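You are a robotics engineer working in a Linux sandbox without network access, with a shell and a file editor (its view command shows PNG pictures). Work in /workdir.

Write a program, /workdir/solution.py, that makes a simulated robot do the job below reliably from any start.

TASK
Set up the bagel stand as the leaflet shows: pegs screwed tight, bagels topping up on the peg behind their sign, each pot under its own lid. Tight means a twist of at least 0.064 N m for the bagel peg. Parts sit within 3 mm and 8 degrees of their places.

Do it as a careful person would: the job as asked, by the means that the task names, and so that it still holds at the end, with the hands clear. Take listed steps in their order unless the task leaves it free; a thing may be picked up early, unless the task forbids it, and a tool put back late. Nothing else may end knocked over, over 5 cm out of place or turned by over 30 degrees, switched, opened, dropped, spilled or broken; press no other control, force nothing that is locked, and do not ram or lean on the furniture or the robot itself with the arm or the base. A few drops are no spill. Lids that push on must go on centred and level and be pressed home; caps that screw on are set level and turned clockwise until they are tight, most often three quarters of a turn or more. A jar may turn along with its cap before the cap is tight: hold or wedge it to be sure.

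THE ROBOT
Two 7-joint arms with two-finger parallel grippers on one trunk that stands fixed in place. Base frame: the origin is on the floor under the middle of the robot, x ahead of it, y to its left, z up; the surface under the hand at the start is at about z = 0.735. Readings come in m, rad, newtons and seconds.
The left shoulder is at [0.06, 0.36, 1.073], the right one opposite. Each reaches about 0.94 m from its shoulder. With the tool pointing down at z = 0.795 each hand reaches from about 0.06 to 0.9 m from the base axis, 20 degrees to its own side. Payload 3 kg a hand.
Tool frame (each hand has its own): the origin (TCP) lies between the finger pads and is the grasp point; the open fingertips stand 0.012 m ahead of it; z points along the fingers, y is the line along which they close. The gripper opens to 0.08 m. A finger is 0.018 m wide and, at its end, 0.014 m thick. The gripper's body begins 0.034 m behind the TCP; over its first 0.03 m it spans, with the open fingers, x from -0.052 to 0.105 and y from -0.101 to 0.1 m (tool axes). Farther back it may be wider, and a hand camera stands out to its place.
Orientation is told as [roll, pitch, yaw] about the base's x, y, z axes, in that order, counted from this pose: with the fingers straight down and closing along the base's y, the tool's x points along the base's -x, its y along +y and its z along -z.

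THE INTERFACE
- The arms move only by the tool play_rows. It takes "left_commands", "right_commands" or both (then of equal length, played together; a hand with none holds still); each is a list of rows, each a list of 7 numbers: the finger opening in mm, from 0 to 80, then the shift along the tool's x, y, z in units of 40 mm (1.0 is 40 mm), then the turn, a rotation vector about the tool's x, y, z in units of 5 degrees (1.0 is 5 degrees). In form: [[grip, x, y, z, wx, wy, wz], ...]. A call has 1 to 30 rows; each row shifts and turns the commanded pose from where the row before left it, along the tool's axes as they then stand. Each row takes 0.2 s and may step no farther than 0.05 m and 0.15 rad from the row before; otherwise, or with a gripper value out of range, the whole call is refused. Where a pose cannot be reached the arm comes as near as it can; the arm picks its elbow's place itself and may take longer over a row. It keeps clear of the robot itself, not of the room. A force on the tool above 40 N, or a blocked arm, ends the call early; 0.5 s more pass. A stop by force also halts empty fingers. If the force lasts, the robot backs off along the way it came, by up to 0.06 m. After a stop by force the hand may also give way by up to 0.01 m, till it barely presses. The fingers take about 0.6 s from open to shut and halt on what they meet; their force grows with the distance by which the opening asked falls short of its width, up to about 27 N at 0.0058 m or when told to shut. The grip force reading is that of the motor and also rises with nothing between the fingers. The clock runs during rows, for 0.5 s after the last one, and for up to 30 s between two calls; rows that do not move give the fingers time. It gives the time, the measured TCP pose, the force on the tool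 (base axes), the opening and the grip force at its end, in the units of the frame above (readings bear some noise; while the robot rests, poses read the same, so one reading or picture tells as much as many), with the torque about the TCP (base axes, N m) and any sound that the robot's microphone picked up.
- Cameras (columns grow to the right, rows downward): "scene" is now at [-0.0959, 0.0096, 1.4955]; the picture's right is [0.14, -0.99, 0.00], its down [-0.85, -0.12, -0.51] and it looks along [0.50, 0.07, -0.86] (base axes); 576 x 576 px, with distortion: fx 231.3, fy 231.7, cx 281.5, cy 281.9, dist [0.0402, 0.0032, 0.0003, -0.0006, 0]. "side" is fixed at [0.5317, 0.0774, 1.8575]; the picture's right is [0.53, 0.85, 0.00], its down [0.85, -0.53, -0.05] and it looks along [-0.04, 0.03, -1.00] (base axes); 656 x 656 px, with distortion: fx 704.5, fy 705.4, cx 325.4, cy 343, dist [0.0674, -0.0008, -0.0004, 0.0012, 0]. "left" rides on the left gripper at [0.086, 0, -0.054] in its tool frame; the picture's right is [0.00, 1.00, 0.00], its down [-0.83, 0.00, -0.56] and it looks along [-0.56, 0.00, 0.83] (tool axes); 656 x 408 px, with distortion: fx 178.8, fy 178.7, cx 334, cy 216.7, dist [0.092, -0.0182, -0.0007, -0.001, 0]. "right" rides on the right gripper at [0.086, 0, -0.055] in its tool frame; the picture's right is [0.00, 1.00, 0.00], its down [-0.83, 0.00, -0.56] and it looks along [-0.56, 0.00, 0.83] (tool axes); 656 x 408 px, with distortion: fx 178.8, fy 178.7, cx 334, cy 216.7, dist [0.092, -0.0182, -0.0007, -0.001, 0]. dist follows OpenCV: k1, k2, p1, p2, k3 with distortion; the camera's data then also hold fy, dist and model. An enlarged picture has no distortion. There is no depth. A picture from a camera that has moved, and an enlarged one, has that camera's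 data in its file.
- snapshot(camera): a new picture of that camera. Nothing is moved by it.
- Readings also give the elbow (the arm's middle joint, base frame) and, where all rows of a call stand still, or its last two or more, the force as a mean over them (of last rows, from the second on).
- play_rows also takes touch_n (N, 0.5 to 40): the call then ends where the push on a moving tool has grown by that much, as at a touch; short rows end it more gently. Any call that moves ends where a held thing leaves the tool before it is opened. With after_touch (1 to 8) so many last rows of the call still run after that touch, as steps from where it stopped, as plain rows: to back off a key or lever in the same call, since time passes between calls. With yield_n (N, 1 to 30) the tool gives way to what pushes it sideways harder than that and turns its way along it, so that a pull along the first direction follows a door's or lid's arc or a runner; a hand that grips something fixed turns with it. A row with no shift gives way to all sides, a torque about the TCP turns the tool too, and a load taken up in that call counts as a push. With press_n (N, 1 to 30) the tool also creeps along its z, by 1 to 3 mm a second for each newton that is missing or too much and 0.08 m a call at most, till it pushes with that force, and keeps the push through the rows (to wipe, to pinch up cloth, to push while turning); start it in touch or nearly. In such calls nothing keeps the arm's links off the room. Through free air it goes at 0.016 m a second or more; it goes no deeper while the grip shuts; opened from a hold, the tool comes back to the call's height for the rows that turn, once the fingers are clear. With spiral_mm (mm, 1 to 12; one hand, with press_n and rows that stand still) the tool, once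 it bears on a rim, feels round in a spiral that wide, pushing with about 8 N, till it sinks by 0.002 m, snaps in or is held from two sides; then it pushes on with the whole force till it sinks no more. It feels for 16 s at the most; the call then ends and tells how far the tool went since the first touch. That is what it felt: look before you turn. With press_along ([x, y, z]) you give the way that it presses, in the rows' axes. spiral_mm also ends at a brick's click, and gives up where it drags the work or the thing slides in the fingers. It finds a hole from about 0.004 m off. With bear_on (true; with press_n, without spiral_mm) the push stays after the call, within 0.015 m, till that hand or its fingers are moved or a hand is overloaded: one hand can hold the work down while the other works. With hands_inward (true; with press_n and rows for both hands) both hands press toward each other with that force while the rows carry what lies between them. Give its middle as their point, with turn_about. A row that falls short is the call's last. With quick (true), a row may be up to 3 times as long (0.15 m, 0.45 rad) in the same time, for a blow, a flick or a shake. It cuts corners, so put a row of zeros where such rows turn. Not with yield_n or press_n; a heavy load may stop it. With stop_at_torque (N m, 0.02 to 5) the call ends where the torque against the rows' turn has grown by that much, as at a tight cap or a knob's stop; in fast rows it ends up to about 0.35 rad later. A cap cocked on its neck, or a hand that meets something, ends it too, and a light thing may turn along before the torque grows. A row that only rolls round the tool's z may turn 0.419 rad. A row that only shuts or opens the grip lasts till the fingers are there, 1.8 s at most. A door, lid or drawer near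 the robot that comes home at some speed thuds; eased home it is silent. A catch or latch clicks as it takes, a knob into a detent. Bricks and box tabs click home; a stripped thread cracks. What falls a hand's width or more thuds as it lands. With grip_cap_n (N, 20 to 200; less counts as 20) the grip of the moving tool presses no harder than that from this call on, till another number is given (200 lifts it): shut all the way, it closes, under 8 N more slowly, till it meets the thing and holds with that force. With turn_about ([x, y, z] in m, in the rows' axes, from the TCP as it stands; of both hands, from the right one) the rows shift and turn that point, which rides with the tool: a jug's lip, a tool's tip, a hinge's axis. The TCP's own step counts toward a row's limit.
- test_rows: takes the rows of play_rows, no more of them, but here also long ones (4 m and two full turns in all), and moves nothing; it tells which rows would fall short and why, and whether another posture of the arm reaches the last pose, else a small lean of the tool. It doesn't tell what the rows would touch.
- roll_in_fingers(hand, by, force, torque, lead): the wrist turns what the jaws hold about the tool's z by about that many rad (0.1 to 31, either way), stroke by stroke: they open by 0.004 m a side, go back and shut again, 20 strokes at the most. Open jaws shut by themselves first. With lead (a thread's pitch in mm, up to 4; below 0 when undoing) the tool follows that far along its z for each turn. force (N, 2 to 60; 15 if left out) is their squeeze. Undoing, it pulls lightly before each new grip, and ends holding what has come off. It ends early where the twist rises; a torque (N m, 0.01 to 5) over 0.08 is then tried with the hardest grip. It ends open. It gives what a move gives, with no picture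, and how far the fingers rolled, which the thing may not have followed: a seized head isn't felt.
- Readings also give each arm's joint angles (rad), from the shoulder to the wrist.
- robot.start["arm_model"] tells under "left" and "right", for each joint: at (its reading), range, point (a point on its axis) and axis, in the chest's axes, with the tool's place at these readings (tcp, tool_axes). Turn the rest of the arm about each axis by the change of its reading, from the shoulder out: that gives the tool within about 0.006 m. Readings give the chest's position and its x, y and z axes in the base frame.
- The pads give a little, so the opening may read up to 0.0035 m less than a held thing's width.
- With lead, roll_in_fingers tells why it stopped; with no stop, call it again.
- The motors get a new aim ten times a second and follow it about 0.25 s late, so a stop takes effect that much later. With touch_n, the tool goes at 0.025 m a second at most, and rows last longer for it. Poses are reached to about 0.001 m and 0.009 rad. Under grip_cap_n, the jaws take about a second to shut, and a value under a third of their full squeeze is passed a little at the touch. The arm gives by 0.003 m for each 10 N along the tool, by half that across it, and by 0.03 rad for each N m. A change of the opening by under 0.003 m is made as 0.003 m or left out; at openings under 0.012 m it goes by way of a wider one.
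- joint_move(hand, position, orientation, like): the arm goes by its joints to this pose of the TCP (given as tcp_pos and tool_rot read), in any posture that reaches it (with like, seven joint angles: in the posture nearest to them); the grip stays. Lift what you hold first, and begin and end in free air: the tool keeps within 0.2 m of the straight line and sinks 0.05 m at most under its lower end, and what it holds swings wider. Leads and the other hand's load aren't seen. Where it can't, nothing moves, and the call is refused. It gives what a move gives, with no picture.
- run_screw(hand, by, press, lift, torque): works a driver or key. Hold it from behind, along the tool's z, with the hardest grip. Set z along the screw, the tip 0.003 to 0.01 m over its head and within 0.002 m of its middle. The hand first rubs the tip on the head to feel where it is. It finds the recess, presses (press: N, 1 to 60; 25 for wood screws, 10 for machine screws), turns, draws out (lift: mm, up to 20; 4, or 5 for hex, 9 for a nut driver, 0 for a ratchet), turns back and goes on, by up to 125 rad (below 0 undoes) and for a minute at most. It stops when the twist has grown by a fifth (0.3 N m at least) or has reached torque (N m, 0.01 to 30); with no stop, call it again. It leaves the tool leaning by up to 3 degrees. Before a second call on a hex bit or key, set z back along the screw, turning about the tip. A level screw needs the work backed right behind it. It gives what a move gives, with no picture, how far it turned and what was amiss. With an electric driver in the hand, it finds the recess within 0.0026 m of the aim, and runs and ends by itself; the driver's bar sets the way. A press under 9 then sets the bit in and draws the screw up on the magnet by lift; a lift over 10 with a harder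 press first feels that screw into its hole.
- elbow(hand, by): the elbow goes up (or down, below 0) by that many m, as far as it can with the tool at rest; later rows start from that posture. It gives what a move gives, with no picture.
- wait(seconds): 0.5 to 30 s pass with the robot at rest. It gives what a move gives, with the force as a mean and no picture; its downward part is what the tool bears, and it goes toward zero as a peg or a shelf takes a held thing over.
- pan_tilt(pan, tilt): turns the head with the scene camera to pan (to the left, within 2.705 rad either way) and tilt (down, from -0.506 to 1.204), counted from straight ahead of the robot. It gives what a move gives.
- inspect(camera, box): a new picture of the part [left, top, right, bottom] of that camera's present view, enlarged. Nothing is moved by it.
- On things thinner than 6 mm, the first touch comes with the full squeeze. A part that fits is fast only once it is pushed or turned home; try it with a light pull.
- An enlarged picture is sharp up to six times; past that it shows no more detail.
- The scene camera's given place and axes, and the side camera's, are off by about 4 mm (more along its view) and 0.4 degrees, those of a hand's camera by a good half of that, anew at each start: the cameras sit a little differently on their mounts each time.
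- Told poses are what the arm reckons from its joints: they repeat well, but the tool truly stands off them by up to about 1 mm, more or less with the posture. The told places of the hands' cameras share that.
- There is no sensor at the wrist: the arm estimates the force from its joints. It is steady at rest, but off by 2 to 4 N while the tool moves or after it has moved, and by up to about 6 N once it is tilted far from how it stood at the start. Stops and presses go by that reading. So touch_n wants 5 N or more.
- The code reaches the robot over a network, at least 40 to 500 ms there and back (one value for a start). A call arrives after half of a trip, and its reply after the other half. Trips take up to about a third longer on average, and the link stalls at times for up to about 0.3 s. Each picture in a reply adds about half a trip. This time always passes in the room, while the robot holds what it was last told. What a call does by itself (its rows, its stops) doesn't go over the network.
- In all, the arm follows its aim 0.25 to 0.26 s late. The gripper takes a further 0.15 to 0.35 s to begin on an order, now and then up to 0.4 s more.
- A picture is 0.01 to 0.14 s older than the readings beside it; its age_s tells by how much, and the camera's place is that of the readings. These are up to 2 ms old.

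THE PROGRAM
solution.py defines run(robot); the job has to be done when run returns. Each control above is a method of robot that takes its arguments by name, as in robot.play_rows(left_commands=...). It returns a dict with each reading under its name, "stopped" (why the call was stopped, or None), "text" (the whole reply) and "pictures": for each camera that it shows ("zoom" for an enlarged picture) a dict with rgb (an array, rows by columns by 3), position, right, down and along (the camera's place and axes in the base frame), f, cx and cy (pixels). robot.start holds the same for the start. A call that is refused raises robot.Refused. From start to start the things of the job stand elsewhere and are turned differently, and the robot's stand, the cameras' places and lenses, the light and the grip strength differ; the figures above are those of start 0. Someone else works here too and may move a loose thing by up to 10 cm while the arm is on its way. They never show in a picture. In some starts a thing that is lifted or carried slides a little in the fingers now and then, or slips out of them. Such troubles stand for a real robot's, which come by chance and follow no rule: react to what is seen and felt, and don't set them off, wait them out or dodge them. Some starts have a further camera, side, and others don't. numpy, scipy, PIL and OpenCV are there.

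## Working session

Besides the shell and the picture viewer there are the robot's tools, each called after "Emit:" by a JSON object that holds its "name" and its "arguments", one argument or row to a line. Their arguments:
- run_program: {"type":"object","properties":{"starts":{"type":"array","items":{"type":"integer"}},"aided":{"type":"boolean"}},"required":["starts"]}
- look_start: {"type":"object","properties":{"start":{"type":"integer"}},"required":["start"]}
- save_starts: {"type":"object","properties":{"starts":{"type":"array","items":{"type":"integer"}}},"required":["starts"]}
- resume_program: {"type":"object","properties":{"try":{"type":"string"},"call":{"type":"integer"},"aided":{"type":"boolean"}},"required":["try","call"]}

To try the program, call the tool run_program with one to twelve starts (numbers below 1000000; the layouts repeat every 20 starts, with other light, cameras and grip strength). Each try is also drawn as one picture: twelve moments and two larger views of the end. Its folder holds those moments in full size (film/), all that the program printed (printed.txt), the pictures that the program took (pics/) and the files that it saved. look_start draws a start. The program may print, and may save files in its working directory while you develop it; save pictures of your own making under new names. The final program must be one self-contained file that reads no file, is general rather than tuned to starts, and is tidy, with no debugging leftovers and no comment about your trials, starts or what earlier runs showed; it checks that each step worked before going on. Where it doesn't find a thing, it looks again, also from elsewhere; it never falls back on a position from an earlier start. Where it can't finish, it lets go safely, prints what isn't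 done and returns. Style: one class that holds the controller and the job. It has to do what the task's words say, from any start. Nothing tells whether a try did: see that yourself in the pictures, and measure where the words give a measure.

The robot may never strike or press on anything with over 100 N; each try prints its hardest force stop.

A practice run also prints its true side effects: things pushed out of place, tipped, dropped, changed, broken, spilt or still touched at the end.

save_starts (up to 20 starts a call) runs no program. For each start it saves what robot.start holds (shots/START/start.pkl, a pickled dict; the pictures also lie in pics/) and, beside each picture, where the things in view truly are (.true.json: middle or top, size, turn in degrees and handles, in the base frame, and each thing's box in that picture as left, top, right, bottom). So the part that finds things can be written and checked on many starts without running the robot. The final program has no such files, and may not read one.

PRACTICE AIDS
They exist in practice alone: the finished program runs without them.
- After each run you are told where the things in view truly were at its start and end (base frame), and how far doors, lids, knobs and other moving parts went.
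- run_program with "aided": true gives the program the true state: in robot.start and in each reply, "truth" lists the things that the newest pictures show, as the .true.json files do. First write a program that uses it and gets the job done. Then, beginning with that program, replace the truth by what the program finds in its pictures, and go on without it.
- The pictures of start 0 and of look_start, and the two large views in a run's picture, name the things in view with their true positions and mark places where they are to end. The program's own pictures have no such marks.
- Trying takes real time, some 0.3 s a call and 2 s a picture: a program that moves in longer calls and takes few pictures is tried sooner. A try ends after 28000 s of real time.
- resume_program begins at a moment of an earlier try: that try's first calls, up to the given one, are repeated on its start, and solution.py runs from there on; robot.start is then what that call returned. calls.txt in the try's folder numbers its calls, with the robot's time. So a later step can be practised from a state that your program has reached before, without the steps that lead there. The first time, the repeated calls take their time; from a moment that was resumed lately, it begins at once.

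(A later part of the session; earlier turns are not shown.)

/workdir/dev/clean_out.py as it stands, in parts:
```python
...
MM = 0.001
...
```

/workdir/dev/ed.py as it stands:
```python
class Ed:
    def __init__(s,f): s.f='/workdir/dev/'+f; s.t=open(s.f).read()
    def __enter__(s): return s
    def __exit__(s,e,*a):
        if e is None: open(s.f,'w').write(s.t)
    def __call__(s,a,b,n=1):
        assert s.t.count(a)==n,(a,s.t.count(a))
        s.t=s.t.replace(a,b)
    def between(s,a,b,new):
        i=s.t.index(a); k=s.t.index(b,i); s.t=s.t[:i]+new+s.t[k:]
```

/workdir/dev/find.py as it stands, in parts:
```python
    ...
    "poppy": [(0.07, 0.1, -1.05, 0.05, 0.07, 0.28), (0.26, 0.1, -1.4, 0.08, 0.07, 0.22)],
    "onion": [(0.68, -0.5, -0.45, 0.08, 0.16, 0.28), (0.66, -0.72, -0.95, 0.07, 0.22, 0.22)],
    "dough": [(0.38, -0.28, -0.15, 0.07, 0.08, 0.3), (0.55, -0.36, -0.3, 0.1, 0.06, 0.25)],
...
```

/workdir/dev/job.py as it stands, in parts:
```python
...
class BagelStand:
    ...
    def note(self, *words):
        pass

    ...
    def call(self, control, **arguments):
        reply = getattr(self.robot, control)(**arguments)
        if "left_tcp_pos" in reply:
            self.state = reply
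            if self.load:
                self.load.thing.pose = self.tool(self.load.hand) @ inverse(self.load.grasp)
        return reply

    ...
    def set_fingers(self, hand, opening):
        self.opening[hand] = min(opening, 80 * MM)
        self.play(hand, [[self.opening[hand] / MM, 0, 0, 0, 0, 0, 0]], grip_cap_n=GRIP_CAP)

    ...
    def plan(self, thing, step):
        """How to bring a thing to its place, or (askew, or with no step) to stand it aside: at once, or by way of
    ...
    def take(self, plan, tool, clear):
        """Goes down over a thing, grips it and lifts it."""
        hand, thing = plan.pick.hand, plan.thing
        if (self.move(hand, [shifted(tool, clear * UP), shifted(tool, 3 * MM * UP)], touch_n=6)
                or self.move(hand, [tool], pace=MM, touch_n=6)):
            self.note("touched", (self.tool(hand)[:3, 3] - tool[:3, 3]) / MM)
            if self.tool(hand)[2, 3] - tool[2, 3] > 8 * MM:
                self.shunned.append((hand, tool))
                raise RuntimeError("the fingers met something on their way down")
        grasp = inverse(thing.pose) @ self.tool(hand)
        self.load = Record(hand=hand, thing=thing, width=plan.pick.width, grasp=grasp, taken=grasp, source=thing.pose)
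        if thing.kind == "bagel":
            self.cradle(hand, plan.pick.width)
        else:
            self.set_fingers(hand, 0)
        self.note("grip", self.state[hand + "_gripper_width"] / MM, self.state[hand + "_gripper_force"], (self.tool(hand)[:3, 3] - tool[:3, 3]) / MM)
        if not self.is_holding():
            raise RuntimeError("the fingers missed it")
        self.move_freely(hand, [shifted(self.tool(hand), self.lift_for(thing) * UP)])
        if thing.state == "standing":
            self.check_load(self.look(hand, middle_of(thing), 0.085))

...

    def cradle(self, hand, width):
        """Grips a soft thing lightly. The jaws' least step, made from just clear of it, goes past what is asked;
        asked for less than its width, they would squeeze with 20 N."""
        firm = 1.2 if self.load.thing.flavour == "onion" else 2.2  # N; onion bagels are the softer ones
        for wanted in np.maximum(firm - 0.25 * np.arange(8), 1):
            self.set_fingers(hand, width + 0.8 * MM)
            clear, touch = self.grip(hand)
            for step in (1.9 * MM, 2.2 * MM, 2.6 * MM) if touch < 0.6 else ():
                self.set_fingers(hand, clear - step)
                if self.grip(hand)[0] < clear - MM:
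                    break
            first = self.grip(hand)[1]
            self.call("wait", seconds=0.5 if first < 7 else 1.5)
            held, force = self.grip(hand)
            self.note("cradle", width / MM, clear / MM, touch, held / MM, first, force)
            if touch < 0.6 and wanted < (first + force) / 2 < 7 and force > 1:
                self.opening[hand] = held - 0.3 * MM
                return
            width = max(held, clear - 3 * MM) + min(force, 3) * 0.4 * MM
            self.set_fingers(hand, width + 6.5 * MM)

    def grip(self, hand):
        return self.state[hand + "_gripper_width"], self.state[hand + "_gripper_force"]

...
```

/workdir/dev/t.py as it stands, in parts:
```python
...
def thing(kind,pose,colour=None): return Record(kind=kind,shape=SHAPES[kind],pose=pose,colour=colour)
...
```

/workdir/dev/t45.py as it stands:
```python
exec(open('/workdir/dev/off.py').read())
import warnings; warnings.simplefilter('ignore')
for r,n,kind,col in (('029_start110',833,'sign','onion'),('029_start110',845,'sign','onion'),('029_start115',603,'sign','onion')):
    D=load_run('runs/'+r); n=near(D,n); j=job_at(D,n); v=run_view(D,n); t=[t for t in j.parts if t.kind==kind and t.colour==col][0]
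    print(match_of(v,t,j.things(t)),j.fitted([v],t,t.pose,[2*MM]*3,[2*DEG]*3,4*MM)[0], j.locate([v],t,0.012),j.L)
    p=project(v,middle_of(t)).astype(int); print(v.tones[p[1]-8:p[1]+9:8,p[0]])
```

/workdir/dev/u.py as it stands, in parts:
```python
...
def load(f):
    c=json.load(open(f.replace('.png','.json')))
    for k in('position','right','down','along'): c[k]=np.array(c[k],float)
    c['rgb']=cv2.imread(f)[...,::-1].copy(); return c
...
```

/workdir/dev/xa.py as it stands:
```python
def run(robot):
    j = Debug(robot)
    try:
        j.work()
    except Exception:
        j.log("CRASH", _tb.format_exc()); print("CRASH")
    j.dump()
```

```bash
cd /workdir/dev; python - <<'E'
from ed import Ed
with Ed('find.py') as rep:
    rep('''    "onion": [(0.68, -0.5, -0.45, 0.08, 0.16, 0.28), (0.66, -0.72, -0.95, 0.07, 0.22, 0.22)],''','''    "onion": [(0.68, -0.5, -0.45, 0.08, 0.16, 0.28), (0.66, -0.72, -0.95, 0.07, 0.22, 0.22),
              (0.8, -1.2, -0.85, 0.07, 0.22, 0.22)],''')
E
python clean.py; cd ..; python dev/t45.py | grep located; ./b.sh dev/dbg.py dev/xa.py; cp dev/job.py dev/job_v10.py
```

```text
1594 lines
(np.float64(0.9332755794831229), np.float64(0.9302090985976949)) 0.97 True [('locate', 'sign', 'onion', 0.8750515913664096, 0.89), ('located', 0.89, array([0.57 , 0.152, 0.76 ]))]
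(np.float64(0.9246085791730778), np.float64(0.9222596304836223)) 0.94 True [('locate', 'sign', 'onion', 0.8592069680739729, 0.81), ('located', 0.81, array([0.57 , 0.152, 0.76 ]))]
(np.float64(-0.43538868485616045), np.float64(1.0)) 0.9897959183673469 True [('locate', 'sign', 'onion', 0.0), ('located', 0.7551020408163265, array([ 0.582, -0.052,  0.74 ]))]
```

Emit:
{"name": "run_program", "arguments": {
  "starts": [143,144,145,147,148,149,150,151,152,153,154,155]
}}

```text
start 143: the program ran to its end; ended at 1133 s after 674 calls; force stops 0; side effects: none; picture: runs/030_start143/film.png
truly, at the start (base frame, m): bagel board middle [0.632, 0.279, 0.751], turned -12.0 degrees; sesame bagel middle [0.666, 0.598, 0.752], turned -101.0 degrees; sesame bagel middle [0.597, 0.701, 0.752], turned -31.0 degrees; sesame bagel middle [0.736, 0.494, 0.752], turned 39.0 degrees; sesame sign middle [0.74, 0.002, 0.752], turned -82.0 degrees; poppy bagel middle [0.769, 0.667, 0.752], turned -76.0 degrees; poppy bagel middle [0.58, 0.614, 0.752], turned -6.0 degrees; poppy bagel middle [0.649, 0.511, 0.752], turned 64.0 degrees; poppy sign middle [0.67, -0.176, 0.752], turned -72.0 degrees; onion bagel middle [0.563, 0.528, 0.752], turned -51.0 degrees; onion bagel middle [0.683, 0.684, 0.752], turned 19.0 degrees; onion bagel middle [0.753, 0.581, 0.752], turned 89.0 degrees; onion sign middle [0.57, 0.072, 0.752], turned -70.0 degrees; blue spread pot middle [0.62, -0.067, 0.752], turned -85.0 degrees; blue pot lid middle [0.5, 0.071, 0.748], turned -86.0 degrees; green spread pot middle [0.624, 0.012, 0.752], turned -87.0 degrees
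truly, at the end (base frame, m): bagel board middle [0.631, 0.278, 0.751], turned -11.0 degrees; sesame bagel middle [0.544, 0.352, 0.822], turned -127.0 degrees; sesame bagel middle [0.544, 0.352, 0.802], turned -58.0 degrees; sesame bagel middle [0.543, 0.353, 0.782], turned -166.0 degrees; sesame sign middle [0.531, 0.293, 0.77], turned -11.0 degrees; poppy bagel middle [0.641, 0.332, 0.822], turned -103.0 degrees; poppy bagel middle [0.641, 0.331, 0.802], turned -108.0 degrees; poppy bagel middle [0.642, 0.333, 0.782], turned 113.0 degrees; poppy sign middle [0.63, 0.272, 0.77], turned 169.0 degrees; onion bagel middle [0.74, 0.312, 0.782], turned -16.0 degrees; onion bagel middle [0.74, 0.312, 0.802], turned -38.0 degrees; onion bagel middle [0.738, 0.312, 0.822], turned 67.0 degrees; onion sign middle [0.727, 0.253, 0.77], turned 169.0 degrees; blue spread pot middle [0.571, 0.23, 0.77], turned -67.0 degrees; blue pot lid middle [0.571, 0.23, 0.794], turned -68.0 degrees; green spread pot middle [0.668, 0.209, 0.77], turned -67.0 degrees
the bagel stand is set up

start 144: the program ran to its end; ended at 1035 s after 589 calls; force stops 0; side effects: none; picture: runs/030_start144/film.png
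truly, at the start (base frame, m): bagel board middle [0.581, 0.111, 0.751], turned -98.0 degrees; sesame bagel middle [0.585, 0.461, 0.752], turned -72.0 degrees; sesame bagel middle [0.474, 0.518, 0.752], turned -2.0 degrees; sesame bagel middle [0.696, 0.404, 0.752], turned 68.0 degrees; sesame sign middle [0.696, -0.109, 0.752], turned -66.0 degrees; poppy bagel middle [0.642, 0.571, 0.752], turned -47.0 degrees; poppy bagel middle [0.501, 0.434, 0.752], turned 23.0 degrees; poppy bagel middle [0.612, 0.377, 0.752], turned 93.0 degrees; poppy sign middle [0.555, -0.296, 0.752], turned -64.0 degrees; onion bagel middle [0.528, 0.35, 0.752], turned -22.0 degrees; onion bagel middle [0.558, 0.545, 0.752], turned 48.0 degrees; onion bagel middle [0.669, 0.488, 0.752], turned 118.0 degrees; onion sign middle [0.654, -0.126, 0.752], turned -100.0 degrees; blue spread pot middle [0.586, -0.218, 0.752], turned -77.0 degrees; blue pot lid middle [0.453, -0.106, 0.748], turned -80.0 degrees; green spread pot middle [0.544, -0.142, 0.752], turned -98.0 degrees
truly, at the end (base frame, m): bagel board middle [0.583, 0.111, 0.751], turned -98.0 degrees; sesame bagel middle [0.652, 0.202, 0.822], turned -96.0 degrees; sesame bagel middle [0.652, 0.202, 0.802], turned -56.0 degrees; sesame bagel middle [0.652, 0.202, 0.782], turned 104.0 degrees; sesame sign middle [0.591, 0.21, 0.77], turned 82.0 degrees; poppy bagel middle [0.637, 0.103, 0.782], turned -116.0 degrees; poppy bagel middle [0.638, 0.103, 0.822], turned -16.0 degrees; poppy bagel middle [0.637, 0.103, 0.802], turned -36.0 degrees; poppy sign middle [0.577, 0.112, 0.77], turned -98.0 degrees; onion bagel middle [0.623, 0.004, 0.802], turned -61.0 degrees; onion bagel middle [0.623, 0.005, 0.822], turned -6.0 degrees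; onion bagel middle [0.624, 0.003, 0.782], turned 4.0 degrees; onion sign middle [0.563, 0.013, 0.77], turned 81.0 degrees; blue spread pot middle [0.531, 0.169, 0.77], turned -36.0 degrees; blue pot lid middle [0.532, 0.169, 0.794], turned -58.0 degrees; green spread pot middle [0.516, 0.07, 0.77], turned -77.0 degrees
the bagel stand is set up

start 145: the program ran to its end; ended at 985 s after 607 calls; force stops 0; side effects: none; picture: runs/030_start145/film.png
truly, at the start (base frame, m): bagel board middle [0.562, 0.227, 0.751], turned -19.0 degrees; sesame bagel middle [0.585, 0.596, 0.752], turned -74.0 degrees; sesame bagel middle [0.476, 0.656, 0.752], turned -4.0 degrees; sesame bagel middle [0.694, 0.535, 0.752], turned 66.0 degrees; sesame sign middle [0.593, -0.039, 0.752], turned -84.0 degrees; poppy bagel middle [0.646, 0.705, 0.752], turned -49.0 degrees; poppy bagel middle [0.501, 0.571, 0.752], turned 21.0 degrees; poppy bagel middle [0.61, 0.511, 0.752], turned 91.0 degrees; poppy sign middle [0.709, -0.064, 0.752], turned -91.0 degrees; onion bagel middle [0.525, 0.487, 0.752], turned -24.0 degrees; onion bagel middle [0.561, 0.68, 0.752], turned 46.0 degrees; onion bagel middle [0.67, 0.62, 0.752], turned 116.0 degrees; onion sign middle [0.594, 0.033, 0.752], turned -114.0 degrees; blue spread pot middle [0.538, -0.068, 0.752], turned -83.0 degrees; blue pot lid middle [0.394, 0.03, 0.748], turned -89.0 degrees; green spread pot middle [0.519, 0.022, 0.752], turned -108.0 degrees
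truly, at the end (base frame, m): bagel board middle [0.562, 0.226, 0.751], turned -19.0 degrees; sesame bagel middle [0.486, 0.311, 0.782], turned 41.0 degrees; sesame bagel middle [0.484, 0.31, 0.822], turned -52.0 degrees; sesame bagel middle [0.486, 0.312, 0.802], turned -164.0 degrees; sesame sign middle [0.466, 0.255, 0.77], turned -19.0 degrees; poppy bagel middle [0.58, 0.277, 0.822], turned -84.0 degrees; poppy bagel middle [0.58, 0.278, 0.802], turned -17.0 degrees; poppy bagel middle [0.579, 0.278, 0.782], turned 12.0 degrees; poppy sign middle [0.56, 0.222, 0.77], turned -19.0 degrees; onion bagel middle [0.675, 0.245, 0.802], turned -59.0 degrees; onion bagel middle [0.674, 0.245, 0.822], turned -4.0 degrees; onion bagel middle [0.674, 0.245, 0.782], turned 81.0 degrees; onion sign middle [0.655, 0.188, 0.77], turned 161.0 degrees; blue spread pot middle [0.495, 0.187, 0.77], turned -56.0 degrees; blue pot lid middle [0.496, 0.187, 0.794], turned -94.0 degrees; green spread pot middle [0.59, 0.154, 0.77], turned -113.0 degrees
the bagel stand is set up

start 147: the program ran to its end; ended at 1128 s after 648 calls; force stops 0; side effects: none; picture: runs/030_start147/film.png
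truly, at the start (base frame, m): bagel board middle [0.505, 0.17, 0.751], turned 69.0 degrees; sesame bagel middle [0.46, 0.517, 0.752], turned -84.0 degrees; sesame bagel middle [0.363, 0.595, 0.752], turned -14.0 degrees; sesame bagel middle [0.557, 0.44, 0.752], turned 56.0 degrees; sesame sign middle [0.513, -0.146, 0.752], turned 65.0 degrees; poppy bagel middle [0.538, 0.615, 0.752], turned -59.0 degrees; poppy bagel middle [0.373, 0.507, 0.752], turned 11.0 degrees; poppy bagel middle [0.47, 0.43, 0.752], turned 81.0 degrees; poppy sign middle [0.601, -0.108, 0.752], turned 31.0 degrees; onion bagel middle [0.383, 0.42, 0.752], turned -34.0 degrees; onion bagel middle [0.45, 0.605, 0.752], turned 36.0 degrees; onion bagel middle [0.548, 0.527, 0.752], turned 106.0 degrees; onion sign middle [0.595, -0.061, 0.752], turned 160.0 degrees; blue spread pot middle [0.449, -0.204, 0.752], turned -85.0 degrees; blue pot lid middle [0.379, -0.067, 0.748], turned -63.0 degrees; green spread pot middle [0.46, -0.052, 0.752], turned -88.0 degrees
truly, at the end (base frame, m): bagel board middle [0.505, 0.169, 0.751], turned 69.0 degrees; sesame bagel middle [0.417, 0.095, 0.802], turned -134.0 degrees; sesame bagel middle [0.419, 0.095, 0.822], turned -64.0 degrees; sesame bagel middle [0.417, 0.094, 0.782], turned 6.0 degrees; sesame sign middle [0.473, 0.074, 0.77], turned -111.0 degrees; poppy bagel middle [0.454, 0.19, 0.802], turned -79.0 degrees; poppy bagel middle [0.452, 0.189, 0.822], turned -39.0 degrees; poppy bagel middle [0.454, 0.188, 0.782], turned 90.0 degrees; poppy sign middle [0.51, 0.167, 0.77], turned -111.0 degrees; onion bagel middle [0.49, 0.282, 0.782], turned -10.0 degrees; onion bagel middle [0.489, 0.283, 0.822], turned -14.0 degrees; onion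 bagel middle [0.489, 0.282, 0.802], turned 71.0 degrees; onion sign middle [0.545, 0.261, 0.77], turned 70.0 degrees; blue spread pot middle [0.543, 0.101, 0.77], turned -47.0 degrees; blue pot lid middle [0.544, 0.101, 0.794], turned -39.0 degrees; green spread pot middle [0.578, 0.195, 0.77], turned -78.0 degrees
the bagel stand is set up

start 148: the program ran to its end; ended at 994 s after 592 calls; force stops 0; side effects: none; picture: runs/030_start148/film.png
truly, at the start (base frame, m): bagel board middle [0.431, 0.135, 0.751], turned -108.0 degrees; sesame bagel middle [0.451, 0.464, 0.752], turned -86.0 degrees; sesame bagel middle [0.357, 0.545, 0.752], turned -16.0 degrees; sesame bagel middle [0.545, 0.383, 0.752], turned 54.0 degrees; sesame sign middle [0.474, -0.229, 0.752], turned -93.0 degrees; poppy bagel middle [0.532, 0.558, 0.752], turned -61.0 degrees; poppy bagel middle [0.363, 0.458, 0.752], turned 9.0 degrees; poppy bagel middle [0.457, 0.376, 0.752], turned 79.0 degrees; poppy sign middle [0.602, -0.193, 0.752], turned -13.0 degrees; onion bagel middle [0.369, 0.37, 0.752], turned -36.0 degrees; onion bagel middle [0.445, 0.552, 0.752], turned 34.0 degrees; onion bagel middle [0.539, 0.47, 0.752], turned 104.0 degrees; onion sign middle [0.5, -0.091, 0.752], turned 35.0 degrees; blue spread pot middle [0.411, -0.2, 0.752], turned -85.0 degrees; blue pot lid middle [0.308, -0.122, 0.748], turned -92.0 degrees; green spread pot middle [0.392, -0.104, 0.752], turned -85.0 degrees
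truly, at the end (base frame, m): bagel board middle [0.431, 0.133, 0.751], turned -109.0 degrees; sesame bagel middle [0.515, 0.21, 0.822], turned -120.0 degrees; sesame bagel middle [0.514, 0.21, 0.802], turned -64.0 degrees; sesame bagel middle [0.514, 0.211, 0.782], turned 96.0 degrees; sesame sign middle [0.458, 0.23, 0.77], turned 71.0 degrees; poppy bagel middle [0.482, 0.116, 0.782], turned -124.0 degrees; poppy bagel middle [0.484, 0.117, 0.822], turned -38.0 degrees; poppy bagel middle [0.483, 0.114, 0.802], turned -44.0 degrees; poppy sign middle [0.426, 0.135, 0.77], turned 71.0 degrees; onion bagel middle [0.45, 0.021, 0.822], turned -85.0 degrees; onion bagel middle [0.452, 0.02, 0.782], turned -45.0 degrees; onion bagel middle [0.45, 0.019, 0.802], turned 56.0 degrees; onion sign middle [0.393, 0.04, 0.77], turned -109.0 degrees; blue spread pot middle [0.391, 0.2, 0.77], turned -44.0 degrees; blue pot lid middle [0.39, 0.201, 0.794], turned -80.0 degrees; green spread pot middle [0.359, 0.105, 0.77], turned -73.0 degrees
the bagel stand is set up

start 149: the program ran to its end; ended at 975 s after 586 calls; force stops 0; side effects: none; picture: runs/030_start149/film.png
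truly, at the start (base frame, m): bagel board middle [0.442, 0.248, 0.751], turned 169.0 degrees; sesame bagel middle [0.425, 0.541, 0.752], turned -82.0 degrees; sesame bagel middle [0.326, 0.616, 0.752], turned -12.0 degrees; sesame bagel middle [0.524, 0.465, 0.752], turned 58.0 degrees; sesame sign middle [0.495, -0.07, 0.752], turned 5.0 degrees; poppy bagel middle [0.5, 0.64, 0.752], turned -57.0 degrees; poppy bagel middle [0.338, 0.529, 0.752], turned 13.0 degrees; poppy bagel middle [0.437, 0.453, 0.752], turned 83.0 degrees; poppy sign middle [0.413, -0.209, 0.752], turned -144.0 degrees; onion bagel middle [0.35, 0.442, 0.752], turned -32.0 degrees; onion bagel middle [0.413, 0.628, 0.752], turned 38.0 degrees; onion bagel middle [0.512, 0.553, 0.752], turned 108.0 degrees; onion sign middle [0.469, -0.016, 0.752], turned -102.0 degrees; blue spread pot middle [0.401, -0.139, 0.752], turned -76.0 degrees; blue pot lid middle [0.411, -0.015, 0.748], turned -69.0 degrees; green spread pot middle [0.505, 0.066, 0.752], turned 28.0 degrees
truly, at the end (base frame, m): bagel board middle [0.442, 0.246, 0.751], turned 169.0 degrees; sesame bagel middle [0.53, 0.172, 0.802], turned -124.0 degrees; sesame bagel middle [0.529, 0.172, 0.822], turned -84.0 degrees; sesame bagel middle [0.53, 0.172, 0.782], turned 32.0 degrees; sesame sign middle [0.542, 0.231, 0.77], turned -11.0 degrees; poppy bagel middle [0.431, 0.192, 0.802], turned -146.0 degrees; poppy bagel middle [0.432, 0.192, 0.822], turned -45.0 degrees; poppy bagel middle [0.431, 0.192, 0.782], turned 11.0 degrees; poppy sign middle [0.443, 0.251, 0.77], turned -11.0 degrees; onion bagel middle [0.334, 0.211, 0.822], turned -74.0 degrees; onion bagel middle [0.333, 0.212, 0.802], turned -64.0 degrees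; onion bagel middle [0.333, 0.211, 0.782], turned 20.0 degrees; onion sign middle [0.346, 0.27, 0.77], turned -11.0 degrees; blue spread pot middle [0.503, 0.294, 0.77], turned -27.0 degrees; blue pot lid middle [0.504, 0.294, 0.794], turned -36.0 degrees; green spread pot middle [0.406, 0.314, 0.77], turned 61.0 degrees
the bagel stand is set up

start 150: the program ran to its end; ended at 1108 s after 657 calls; force stops 0; side effects: none; picture: runs/030_start150/film.png
truly, at the start (base frame, m): bagel board middle [0.664, 0.143, 0.751], turned 173.0 degrees; sesame bagel middle [0.671, 0.469, 0.752], turned -100.0 degrees; sesame bagel middle [0.599, 0.57, 0.752], turned -30.0 degrees; sesame bagel middle [0.743, 0.367, 0.752], turned 40.0 degrees; sesame sign middle [0.745, -0.185, 0.752], turned 144.0 degrees; poppy bagel middle [0.773, 0.541, 0.752], turned -75.0 degrees; poppy bagel middle [0.585, 0.483, 0.752], turned -5.0 degrees; poppy bagel middle [0.657, 0.382, 0.752], turned 65.0 degrees; poppy sign middle [0.818, -0.16, 0.752], turned -116.0 degrees; onion bagel middle [0.57, 0.397, 0.752], turned -50.0 degrees; onion bagel middle [0.686, 0.556, 0.752], turned 20.0 degrees; onion bagel middle [0.758, 0.454, 0.752], turned 90.0 degrees; onion sign middle [0.699, -0.1, 0.752], turned 35.0 degrees; blue spread pot middle [0.601, -0.22, 0.752], turned -83.0 degrees; blue pot lid middle [0.564, -0.063, 0.748], turned 50.0 degrees; green spread pot middle [0.667, -0.032, 0.752], turned -112.0 degrees
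truly, at the end (base frame, m): bagel board middle [0.662, 0.142, 0.751], turned 173.0 degrees; sesame bagel middle [0.755, 0.075, 0.802], turned 26.0 degrees; sesame bagel middle [0.755, 0.075, 0.822], turned -52.0 degrees; sesame bagel middle [0.755, 0.075, 0.782], turned 169.0 degrees; sesame sign middle [0.762, 0.135, 0.77], turned 173.0 degrees; poppy bagel middle [0.655, 0.088, 0.802], turned 8.0 degrees; poppy bagel middle [0.654, 0.088, 0.822], turned -41.0 degrees; poppy bagel middle [0.655, 0.088, 0.782], turned 13.0 degrees; poppy sign middle [0.662, 0.148, 0.77], turned 173.0 degrees; onion bagel middle [0.556, 0.1, 0.782], turned -116.0 degrees; onion bagel middle [0.556, 0.1, 0.822], turned -17.0 degrees; onion bagel middle [0.556, 0.1, 0.802], turned 53.0 degrees; onion sign middle [0.563, 0.16, 0.77], turned -7.0 degrees; blue spread pot middle [0.719, 0.195, 0.77], turned -62.0 degrees; blue pot lid middle [0.72, 0.195, 0.794], turned 92.0 degrees; green spread pot middle [0.62, 0.208, 0.77], turned -103.0 degrees
the bagel stand is set up

start 151: the program ran to its end; ended at 1028 s after 610 calls; force stops 0; side effects: none; picture: runs/030_start151/film.png
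truly, at the start (base frame, m): bagel board middle [0.7, 0.239, 0.751], turned 81.0 degrees; sesame bagel middle [0.626, 0.594, 0.752], turned -106.0 degrees; sesame bagel middle [0.566, 0.703, 0.752], turned -36.0 degrees; sesame bagel middle [0.685, 0.485, 0.752], turned 34.0 degrees; sesame sign middle [0.692, -0.054, 0.752], turned -65.0 degrees; poppy bagel middle [0.735, 0.654, 0.752], turned -81.0 degrees; poppy bagel middle [0.541, 0.619, 0.752], turned -11.0 degrees; poppy bagel middle [0.601, 0.51, 0.752], turned 59.0 degrees; poppy sign middle [0.687, -0.145, 0.752], turned -110.0 degrees; onion bagel middle [0.517, 0.535, 0.752], turned -56.0 degrees; onion bagel middle [0.651, 0.679, 0.752], turned 14.0 degrees; onion bagel middle [0.71, 0.569, 0.752], turned 84.0 degrees; onion sign middle [0.704, 0.026, 0.752], turned -105.0 degrees; blue spread pot middle [0.593, -0.085, 0.752], turned -76.0 degrees; blue pot lid middle [0.61, -0.001, 0.748], turned 64.0 degrees; green spread pot middle [0.519, 0.13, 0.752], turned 75.0 degrees
truly, at the end (base frame, m): bagel board middle [0.698, 0.239, 0.751], turned 81.0 degrees; sesame bagel middle [0.629, 0.149, 0.782], turned -130.0 degrees; sesame bagel middle [0.629, 0.15, 0.802], turned -180.0 degrees; sesame bagel middle [0.63, 0.149, 0.822], turned 10.0 degrees; sesame sign middle [0.688, 0.14, 0.77], turned 81.0 degrees; poppy bagel middle [0.645, 0.248, 0.822], turned -120.0 degrees; poppy bagel middle [0.644, 0.248, 0.802], turned 9.0 degrees; poppy bagel middle [0.645, 0.248, 0.782], turned 110.0 degrees; poppy sign middle [0.704, 0.239, 0.77], turned 82.0 degrees; onion bagel middle [0.658, 0.348, 0.782], turned -77.0 degrees; onion bagel middle [0.659, 0.345, 0.802], turned -39.0 degrees; onion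 bagel middle [0.66, 0.347, 0.822], turned 61.0 degrees; onion sign middle [0.719, 0.337, 0.77], turned -99.0 degrees; blue spread pot middle [0.751, 0.181, 0.77], turned -38.0 degrees; blue pot lid middle [0.751, 0.18, 0.794], turned 84.0 degrees; green spread pot middle [0.766, 0.28, 0.77], turned 52.0 degrees
the bagel stand is set up

start 152: the program ran to its end; ended at 1021 s after 613 calls; force stops 0; side effects: none; picture: runs/030_start152/film.png
truly, at the start (base frame, m): bagel board middle [0.575, 0.225, 0.751], turned -177.0 degrees; sesame bagel middle [0.533, 0.517, 0.752], turned -81.0 degrees; sesame bagel middle [0.433, 0.591, 0.752], turned -11.0 degrees; sesame bagel middle [0.634, 0.443, 0.752], turned 59.0 degrees; sesame sign middle [0.551, -0.085, 0.752], turned -91.0 degrees; poppy bagel middle [0.607, 0.617, 0.752], turned -56.0 degrees; poppy bagel middle [0.446, 0.504, 0.752], turned 14.0 degrees; poppy bagel middle [0.547, 0.43, 0.752], turned 84.0 degrees; poppy sign middle [0.459, -0.249, 0.752], turned -80.0 degrees; onion bagel middle [0.46, 0.417, 0.752], turned -31.0 degrees; onion bagel middle [0.52, 0.604, 0.752], turned 39.0 degrees; onion bagel middle [0.62, 0.53, 0.752], turned 109.0 degrees; onion sign middle [0.554, 0.027, 0.752], turned -131.0 degrees; blue spread pot middle [0.516, -0.161, 0.752], turned -70.0 degrees; blue pot lid middle [0.462, -0.087, 0.748], turned -88.0 degrees; green spread pot middle [0.49, -0.012, 0.752], turned -92.0 degrees
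truly, at the end (base frame, m): bagel board middle [0.579, 0.225, 0.751], turned -177.0 degrees; sesame bagel middle [0.682, 0.177, 0.802], turned -96.0 degrees; sesame bagel middle [0.683, 0.176, 0.822], turned -39.0 degrees; sesame bagel middle [0.682, 0.177, 0.782], turned 47.0 degrees; sesame sign middle [0.679, 0.236, 0.77], turned -177.0 degrees; poppy bagel middle [0.583, 0.17, 0.802], turned -172.0 degrees; poppy bagel middle [0.582, 0.172, 0.822], turned -12.0 degrees; poppy bagel middle [0.582, 0.171, 0.782], turned 43.0 degrees; poppy sign middle [0.578, 0.231, 0.77], turned 3.0 degrees; onion bagel middle [0.482, 0.165, 0.822], turned -58.0 degrees; onion bagel middle [0.482, 0.165, 0.802], turned -32.0 degrees; onion bagel middle [0.482, 0.165, 0.782], turned 52.0 degrees; onion sign middle [0.479, 0.225, 0.77], turned -177.0 degrees; blue spread pot middle [0.626, 0.288, 0.77], turned -37.0 degrees; blue pot lid middle [0.626, 0.288, 0.794], turned -40.0 degrees; green spread pot middle [0.526, 0.283, 0.77], turned -59.0 degrees
the bagel stand is set up

start 153: the program ran to its end; ended at 1224 s after 701 calls; force stops 0; side effects: none; picture: runs/030_start153/film.png
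truly, at the start (base frame, m): bagel board middle [0.599, 0.226, 0.751], turned 170.0 degrees; sesame bagel middle [0.612, 0.532, 0.752], turned -88.0 degrees; sesame bagel middle [0.522, 0.617, 0.752], turned -18.0 degrees; sesame bagel middle [0.703, 0.446, 0.752], turned 52.0 degrees; sesame sign middle [0.732, 0.045, 0.752], turned -81.0 degrees; poppy bagel middle [0.698, 0.622, 0.752], turned -63.0 degrees; poppy bagel middle [0.524, 0.529, 0.752], turned 7.0 degrees; poppy bagel middle [0.615, 0.444, 0.752], turned 77.0 degrees; poppy sign middle [0.704, -0.175, 0.752], turned -135.0 degrees; onion bagel middle [0.527, 0.441, 0.752], turned -38.0 degrees; onion bagel middle [0.61, 0.619, 0.752], turned 32.0 degrees; onion bagel middle [0.7, 0.534, 0.752], turned 102.0 degrees; onion sign middle [0.632, 0.023, 0.752], turned -96.0 degrees; blue spread pot middle [0.544, -0.051, 0.752], turned -97.0 degrees; blue pot lid middle [0.46, 0.036, 0.748], turned -66.0 degrees; green spread pot middle [0.58, 0.027, 0.752], turned -81.0 degrees
truly, at the end (base frame, m): bagel board middle [0.598, 0.225, 0.751], turned 170.0 degrees; sesame bagel middle [0.686, 0.153, 0.782], turned -113.0 degrees; sesame bagel middle [0.686, 0.151, 0.802], turned -55.0 degrees; sesame bagel middle [0.687, 0.152, 0.822], turned 41.0 degrees; sesame sign middle [0.698, 0.212, 0.77], turned 170.0 degrees; poppy bagel middle [0.588, 0.171, 0.802], turned -118.0 degrees; poppy bagel middle [0.587, 0.171, 0.782], turned -49.0 degrees; poppy bagel middle [0.588, 0.171, 0.822], turned 50.0 degrees; poppy sign middle [0.599, 0.231, 0.77], turned 170.0 degrees; onion bagel middle [0.489, 0.19, 0.802], turned -108.0 degrees; onion bagel middle [0.489, 0.189, 0.782], turned -39.0 degrees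; onion bagel middle [0.49, 0.189, 0.822], turned 61.0 degrees; onion sign middle [0.501, 0.248, 0.77], turned 169.0 degrees; blue spread pot middle [0.659, 0.274, 0.77], turned -61.0 degrees; blue pot lid middle [0.659, 0.274, 0.794], turned -33.0 degrees; green spread pot middle [0.559, 0.293, 0.77], turned -60.0 degrees
the bagel stand is set up

start 154: the program ran to its end; ended at 1001 s after 577 calls; force stops 0; side effects: none; picture: runs/030_start154/film.png
truly, at the start (base frame, m): bagel board middle [0.476, 0.163, 0.751], turned 169.0 degrees; sesame bagel middle [0.476, 0.497, 0.752], turned -113.0 degrees; sesame bagel middle [0.429, 0.612, 0.752], turned -43.0 degrees; sesame bagel middle [0.523, 0.381, 0.752], turned 27.0 degrees; sesame sign middle [0.512, -0.07, 0.752], turned -85.0 degrees; poppy bagel middle [0.591, 0.544, 0.752], turned -88.0 degrees; poppy bagel middle [0.395, 0.531, 0.752], turned -18.0 degrees; poppy bagel middle [0.442, 0.416, 0.752], turned 52.0 degrees; poppy sign middle [0.506, -0.19, 0.752], turned -86.0 degrees; onion bagel middle [0.36, 0.45, 0.752], turned -63.0 degrees; onion bagel middle [0.51, 0.578, 0.752], turned 7.0 degrees; onion bagel middle [0.557, 0.463, 0.752], turned 77.0 degrees; onion sign middle [0.413, 0.013, 0.752], turned -1.0 degrees; blue spread pot middle [0.428, -0.123, 0.752], turned -108.0 degrees; blue pot lid middle [0.313, -0.028, 0.748], turned 16.0 degrees; green spread pot middle [0.415, -0.034, 0.752], turned -97.0 degrees
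truly, at the end (base frame, m): bagel board middle [0.475, 0.162, 0.751], turned 169.0 degrees; sesame bagel middle [0.563, 0.089, 0.822], turned -155.0 degrees; sesame bagel middle [0.563, 0.089, 0.802], turned -129.0 degrees; sesame bagel middle [0.563, 0.089, 0.782], turned 16.0 degrees; sesame sign middle [0.574, 0.148, 0.77], turned 169.0 degrees; poppy bagel middle [0.465, 0.108, 0.782], turned 156.0 degrees; poppy bagel middle [0.464, 0.108, 0.802], turned 136.0 degrees; poppy bagel middle [0.463, 0.107, 0.822], turned 11.0 degrees; poppy sign middle [0.476, 0.167, 0.77], turned -11.0 degrees; onion bagel middle [0.367, 0.126, 0.822], turned -118.0 degrees; onion bagel middle [0.366, 0.126, 0.802], turned -125.0 degrees; onion bagel middle [0.366, 0.127, 0.782], turned 7.0 degrees; onion sign middle [0.377, 0.185, 0.77], turned 169.0 degrees; blue spread pot middle [0.536, 0.211, 0.77], turned 166.0 degrees; blue pot lid middle [0.536, 0.21, 0.794], turned 50.0 degrees; green spread pot middle [0.438, 0.23, 0.77], turned -64.0 degrees
the bagel stand is set up

start 155: the program ran to its end; ended at 985 s after 551 calls; force stops 0; side effects: none; picture: runs/030_start155/film.png
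truly, at the start (base frame, m): bagel board middle [0.554, 0.146, 0.751], turned -153.0 degrees; sesame bagel middle [0.575, 0.51, 0.752], turned -104.0 degrees; sesame bagel middle [0.512, 0.616, 0.752], turned -34.0 degrees; sesame bagel middle [0.639, 0.403, 0.752], turned 36.0 degrees; sesame sign middle [0.593, -0.147, 0.752], turned -76.0 degrees; poppy bagel middle [0.682, 0.573, 0.752], turned -79.0 degrees; poppy bagel middle [0.49, 0.531, 0.752], turned -9.0 degrees; poppy bagel middle [0.554, 0.424, 0.752], turned 61.0 degrees; poppy sign middle [0.572, -0.258, 0.752], turned -73.0 degrees; onion bagel middle [0.468, 0.446, 0.752], turned -54.0 degrees; onion bagel middle [0.597, 0.595, 0.752], turned 16.0 degrees; onion bagel middle [0.661, 0.488, 0.752], turned 86.0 degrees; onion sign middle [0.581, -0.053, 0.752], turned 83.0 degrees; blue spread pot middle [0.523, -0.161, 0.752], turned -90.0 degrees; blue pot lid middle [0.413, -0.056, 0.748], turned -9.0 degrees; green spread pot middle [0.523, -0.078, 0.752], turned -136.0 degrees
truly, at the end (base frame, m): bagel board middle [0.553, 0.145, 0.751], turned -153.0 degrees; sesame bagel middle [0.668, 0.141, 0.802], turned -17.0 degrees; sesame bagel middle [0.667, 0.141, 0.822], turned -73.0 degrees; sesame bagel middle [0.669, 0.141, 0.782], turned 123.0 degrees; sesame sign middle [0.639, 0.194, 0.77], turned 27.0 degrees; poppy bagel middle [0.579, 0.096, 0.822], turned -111.0 degrees; poppy bagel middle [0.578, 0.096, 0.782], turned -102.0 degrees; poppy bagel middle [0.579, 0.096, 0.802], turned -122.0 degrees; poppy sign middle [0.55, 0.149, 0.77], turned -153.0 degrees; onion bagel middle [0.489, 0.05, 0.782], turned -86.0 degrees; onion bagel middle [0.49, 0.05, 0.822], turned -32.0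 degrees; onion bagel middle [0.488, 0.05, 0.802], turned 52.0 degrees; onion sign middle [0.461, 0.104, 0.77], turned -153.0 degrees; blue spread pot middle [0.572, 0.221, 0.77], turned -64.0 degrees; blue pot lid middle [0.572, 0.22, 0.794], turned 18.0 degrees; green spread pot middle [0.482, 0.175, 0.77], turned -109.0 degrees
the bagel stand is set up
```

```bash
cd /workdir; python dev/clean.py /workdir/solution.py; cp solution.py dev/solution_clean_v10.py; grep -H "REPORT\|BUG\|CRASH" runs/030*/log.txt | grep -v "set up" | sed 's/runs.030_start//; s/.log.txt//' | cut -c1-110; python dev/s8.py 030 | head -12 | cut -c1-260; python dev/s3.py 030 2>&1 | head -5 | cut -c1-200
```

```text
1594 lines
143:453 t=861 REPORT onion bagel: the left hand was stopped: stopped in row 7 (left hand): the held thing left
147:267 t=660 REPORT poppy bagel: it slipped out of the fingers
147:311 t=714 REPORT poppy bagel: it slipped out of the fingers
149:371 t=720 REPORT onion bagel: it slipped out of the fingers
153:79 t=222 REPORT beech peg: the left hand was stopped: stopped in row 8 (left hand): the held thing left th
153:179 t=514 REPORT beech peg: the right hand was stopped: stopped in row 13 (right hand): the held thing lef
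153:325 t=792 REPORT sesame bagel: it slid in the fingers
154:449 t=837 REPORT onion sign: it is not where it was
sesame 37 tries [ 0 13 16  6  0  1  1]
  >7N: [('143', 3, [58.9, 59.2, 0.0, 54.9, 17.9, 17.4]), ('150', 6, [58.9, 59.5, 0.0, 57.5, 20.4, 0.1]), ('150', 6, [57.5, 58.8, 0.4, 57.5, 20.5, 2.2])]
  first try held [58.1 58.3 58.8] force [0.37 1.85 2.67]
  last try clear [59.2 60.3 60.9] held [56.9  58.   58.74] force [2.08 2.5  2.97]
poppy 38 tries [ 0 14 19  4  0  1]
  >7N: [('147', 4, [59.1, 59.5, 0.1, 57.9, 18.6, 2.0]), ('147', 7, [60.0, 60.5, 0.0, 55.5, 18.2, 18.7]), ('147', 7, [58.7, 60.0, 0.2, 55.4, 19.0, 18.4]), ('147', 7, [59.3, 60.1, 0.0, 58.8, 18.8, 2.6])]
  first try held [58.07 58.5  58.83] force [0.845 2.1   2.855]
  last try clear [59.2  60.5  60.93] held [57.07 58.1  58.83] force [2.185 2.525 3.465]
onion 38 tries [ 0 30  4  0  3  0  1]
  >7N: [('147', 8, [59.9, 60.5, 0.1, 52.0, 7.9, 8.3]), ('147', 8, [58.7, 60.0, 0.3, 58.3, 9.4, 1.5])]
  first try held [57.97 58.35 58.93] force [0.905 1.6   2.165]
  last try clear [59.69 60.75 61.13] held [57.34 58.35 58.9 ] force [1.335 1.7   2.48 ]
L1 36 off pct50/90/max [0.84 1.48 2.21] z [-0.45  1.16  3.5 ] seat z [-0.55  0.08  0.53] stopped 0.0 share [0.58 0.69]
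L2 36 off pct50/90/max [0.7  1.45 2.01] z [0.16 1.95 3.52] seat z [-0.66  0.12  0.76] stopped 0.0 share [0.56 0.71]
L3 36 off pct50/90/max [0.93 1.83 2.2 ] z [-0.48  0.88  2.1 ] seat z [-0.37  0.2   0.94] stopped 0.03 share [0.43 0.56]
[[143.     3.    38.     0.6   -0.2    2.2   -0.2   -0.04  -0.16   0.05   1.04   0.07   0.  ]
 [148.    10.     0.     0.57  -1.9    1.1   -0.1    0.69  -0.58   0.26   0.12  -0.49   0.  ]
```

View /workdir/runs/030_start152/film.png

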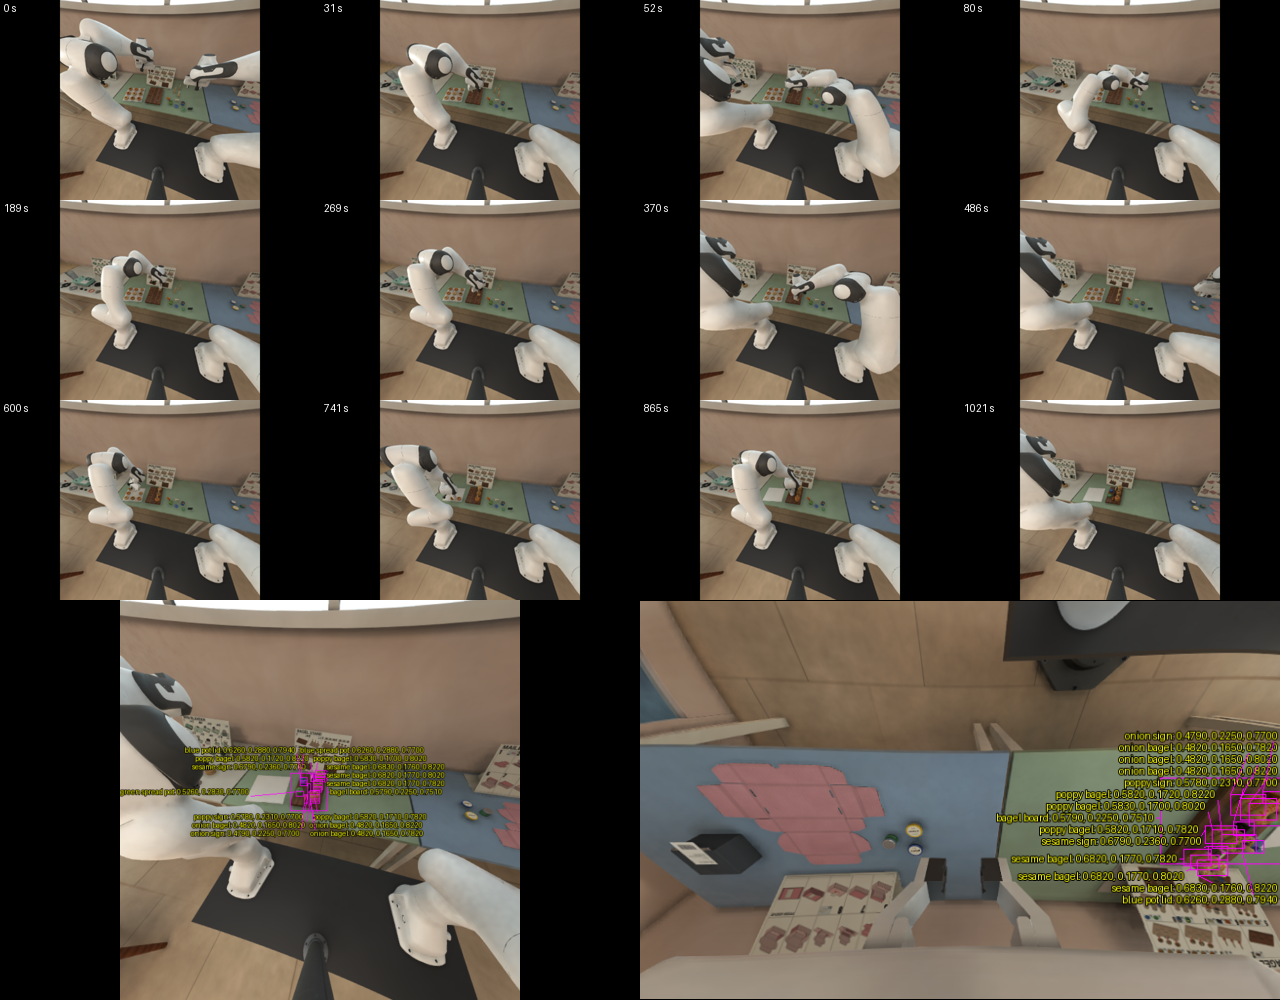

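```bash
cd /workdir; f(){ awk -v a=$2 -v b=$3 '$1>=a && $1<=b' runs/030_start$1/log.txt | grep "cradle\|grip\|load\|STOP\|REPORT\|examined\|seated" | sed 's/play_rows STOPPED stopped in//; s/(.... hand): the held thing left the tool.*/alarm/' | cut -c1-90; echo; }; f 147 245 267; f 147 296 311; f 149 355 385; f 143 438 466; f 153 312 326
```

```text
258 t=651 cradle 60 61.2 0.1 58.5 0.5 0.7
261 t=654  row 1 alarm
262 t=656 cradle 58.8 59.5 0.1 57.5 2.9 2.8
262 t=656 grip 57.5 2.8 [0.1721 0.4233 0.7157]
267 t=660 REPORT poppy bagel: it slipped out of the fingers

298 t=699 cradle 58.2 58.2 3.4 58.1 3.4 3.4
301 t=702  row 1 alarm
302 t=705 cradle 59.3 60.1 0 58.8 18.8 2.6
306 t=710 cradle 59.8 60.8 0.1 58.7 2.3 2.6
306 t=710 grip 58.7 2.6 [0.126 0.342 0.125]
311 t=714 REPORT poppy bagel: it slipped out of the fingers

366 t=715 cradle 60 60.3 0 59.4 2.4 2
366 t=715 grip 59.4 2 [-0.1911 -0.2447 0.1093]
371 t=720 REPORT onion bagel: it slipped out of the fingers
385 t=735 examined bagel standing ['onion', 'onion', 'onion'] 0 [0.3499 0.4423 0.7521] 3.9

443 t=850 cradle 60 60.7 0 58 0.9 1
447 t=855 cradle 58.4 59 0 57.4 2.3 3.2
447 t=855 grip 57.4 3.2 [0.9909 -0.4371 0.537]
449 t=856 load 0.404 0.374 [0.0383 -0.5139 -0.6761] [0 0 0]
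450 t=858  row 7 alarm
453 t=861 REPORT onion bagel: the left hand was stopped: stopped in row 7 alarm
464 t=875 examined bagel standing ['onion', 'onion', 'onion'] 0 [0.7602 0.4652 0.7519] 5.8

317 t=780 cradle 60 60.5 0 57.8 1.5 2.2
321 t=784 cradle 58.7 59.8 0 57.4 2.3 2.5
321 t=784 grip 57.4 2.5 [-0.6233 0.2306 0.1462]
323 t=785 load 0.69 0.637 [0.0482 0.3834 -0.1089] [-0 -0 0]
325 t=792 load 0.762 0.732 [-3.4 0.4 4.4] [0 0 0]
325 t=792 REPORT sesame bagel: it slid in the fingers
```

```bash
cd /workdir/dev; python - <<'E'
from ed import Ed
with Ed('job.py') as rep:
    rep.between('''    def cradle(self, hand, width):''','''    def grip(self, hand):''','''    def cradle(self, hand):
        """Grips a bagel lightly, with the jaws' least step from just clear of it. That step goes past what is asked;
        asked for less than its width, or while they touch it, they would squeeze with 20 N."""
        width, firm = self.load.width, 1.2 if self.load.thing.flavour == "onion" else 2.0  # onion bagels are softer
        for wanted in np.maximum(firm - 0.2 * np.arange(10), 1):
            self.set_fingers(hand, width + MM)
            clear, touch = self.grip(hand)
            if touch > 0.6:
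                width = min(clear + touch * 0.5 * MM, self.load.width + 0.5 * MM)
            elif clear > width + 0.65 * MM:
                for step in (1.9 * MM, 2.2 * MM, 2.6 * MM):
                    self.set_fingers(hand, clear - step)
                    if self.grip(hand)[0] < clear - MM:
                        break
                first = self.grip(hand)[1]
                self.call("wait", seconds=0.5 if first < 7 else 1.5)
                held, force = self.grip(hand)
                self.note("cradle", self.was / MM, clear / MM, touch, held / MM, first, force)
                if wanted < (first + force) / 2 < 7 and force > 1:
                    self.opening[hand] = held - 0.3 * MM
                    return
                width = max(held, clear - 3 * MM) + force * 0.5 * MM if first < 7 else self.load.width
            self.note("reopen", width / MM, clear / MM, touch)
            self.set_fingers(hand, width + 6.5 * MM)

'''.replace("self.was","width"))
    rep("self.cradle(hand, plan.pick.width)","self.cradle(hand)")
E
python clean.py; cd ..; ./b.sh dev/dbg.py dev/xa.py; cp dev/job.py dev/job_v11.py; head -c 600 runs/030_start143/calls.txt
```

```text
1597 lines
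1 1.1 s play_rows
2 5.0 s play_rows
3 6.2 s elbow
4 7.5 s play_rows
5 11.8 s play_rows
6 13.2 s elbow
7 13.3 s inspect
8 14.8 s inspect
9 15.1 s inspect
10 15.3 s inspect
11 27.5 s play_rows
12 27.6 s inspect
13 30.9 s play_rows
14 31.1 s inspect
15 35.0 s play_rows
16 35.2 s inspect
17 41.0 s play_rows
18 42.2 s elbow
19 47.8 s play_rows
20 50.5 s play_rows
21 50.6 s inspect
22 53.2 s play_rows
23 53.4 s inspect
24 57.3 s play_rows
25 57.5 s inspect
26 60.2 s test_rows
27 60.4 s test_rows
28 63.5 s play_rows
29 63.7 s inspect
30 66.7 s test_rows
31 66.9 s test_rows
32 68.0 s play_rows
33 68.1
```

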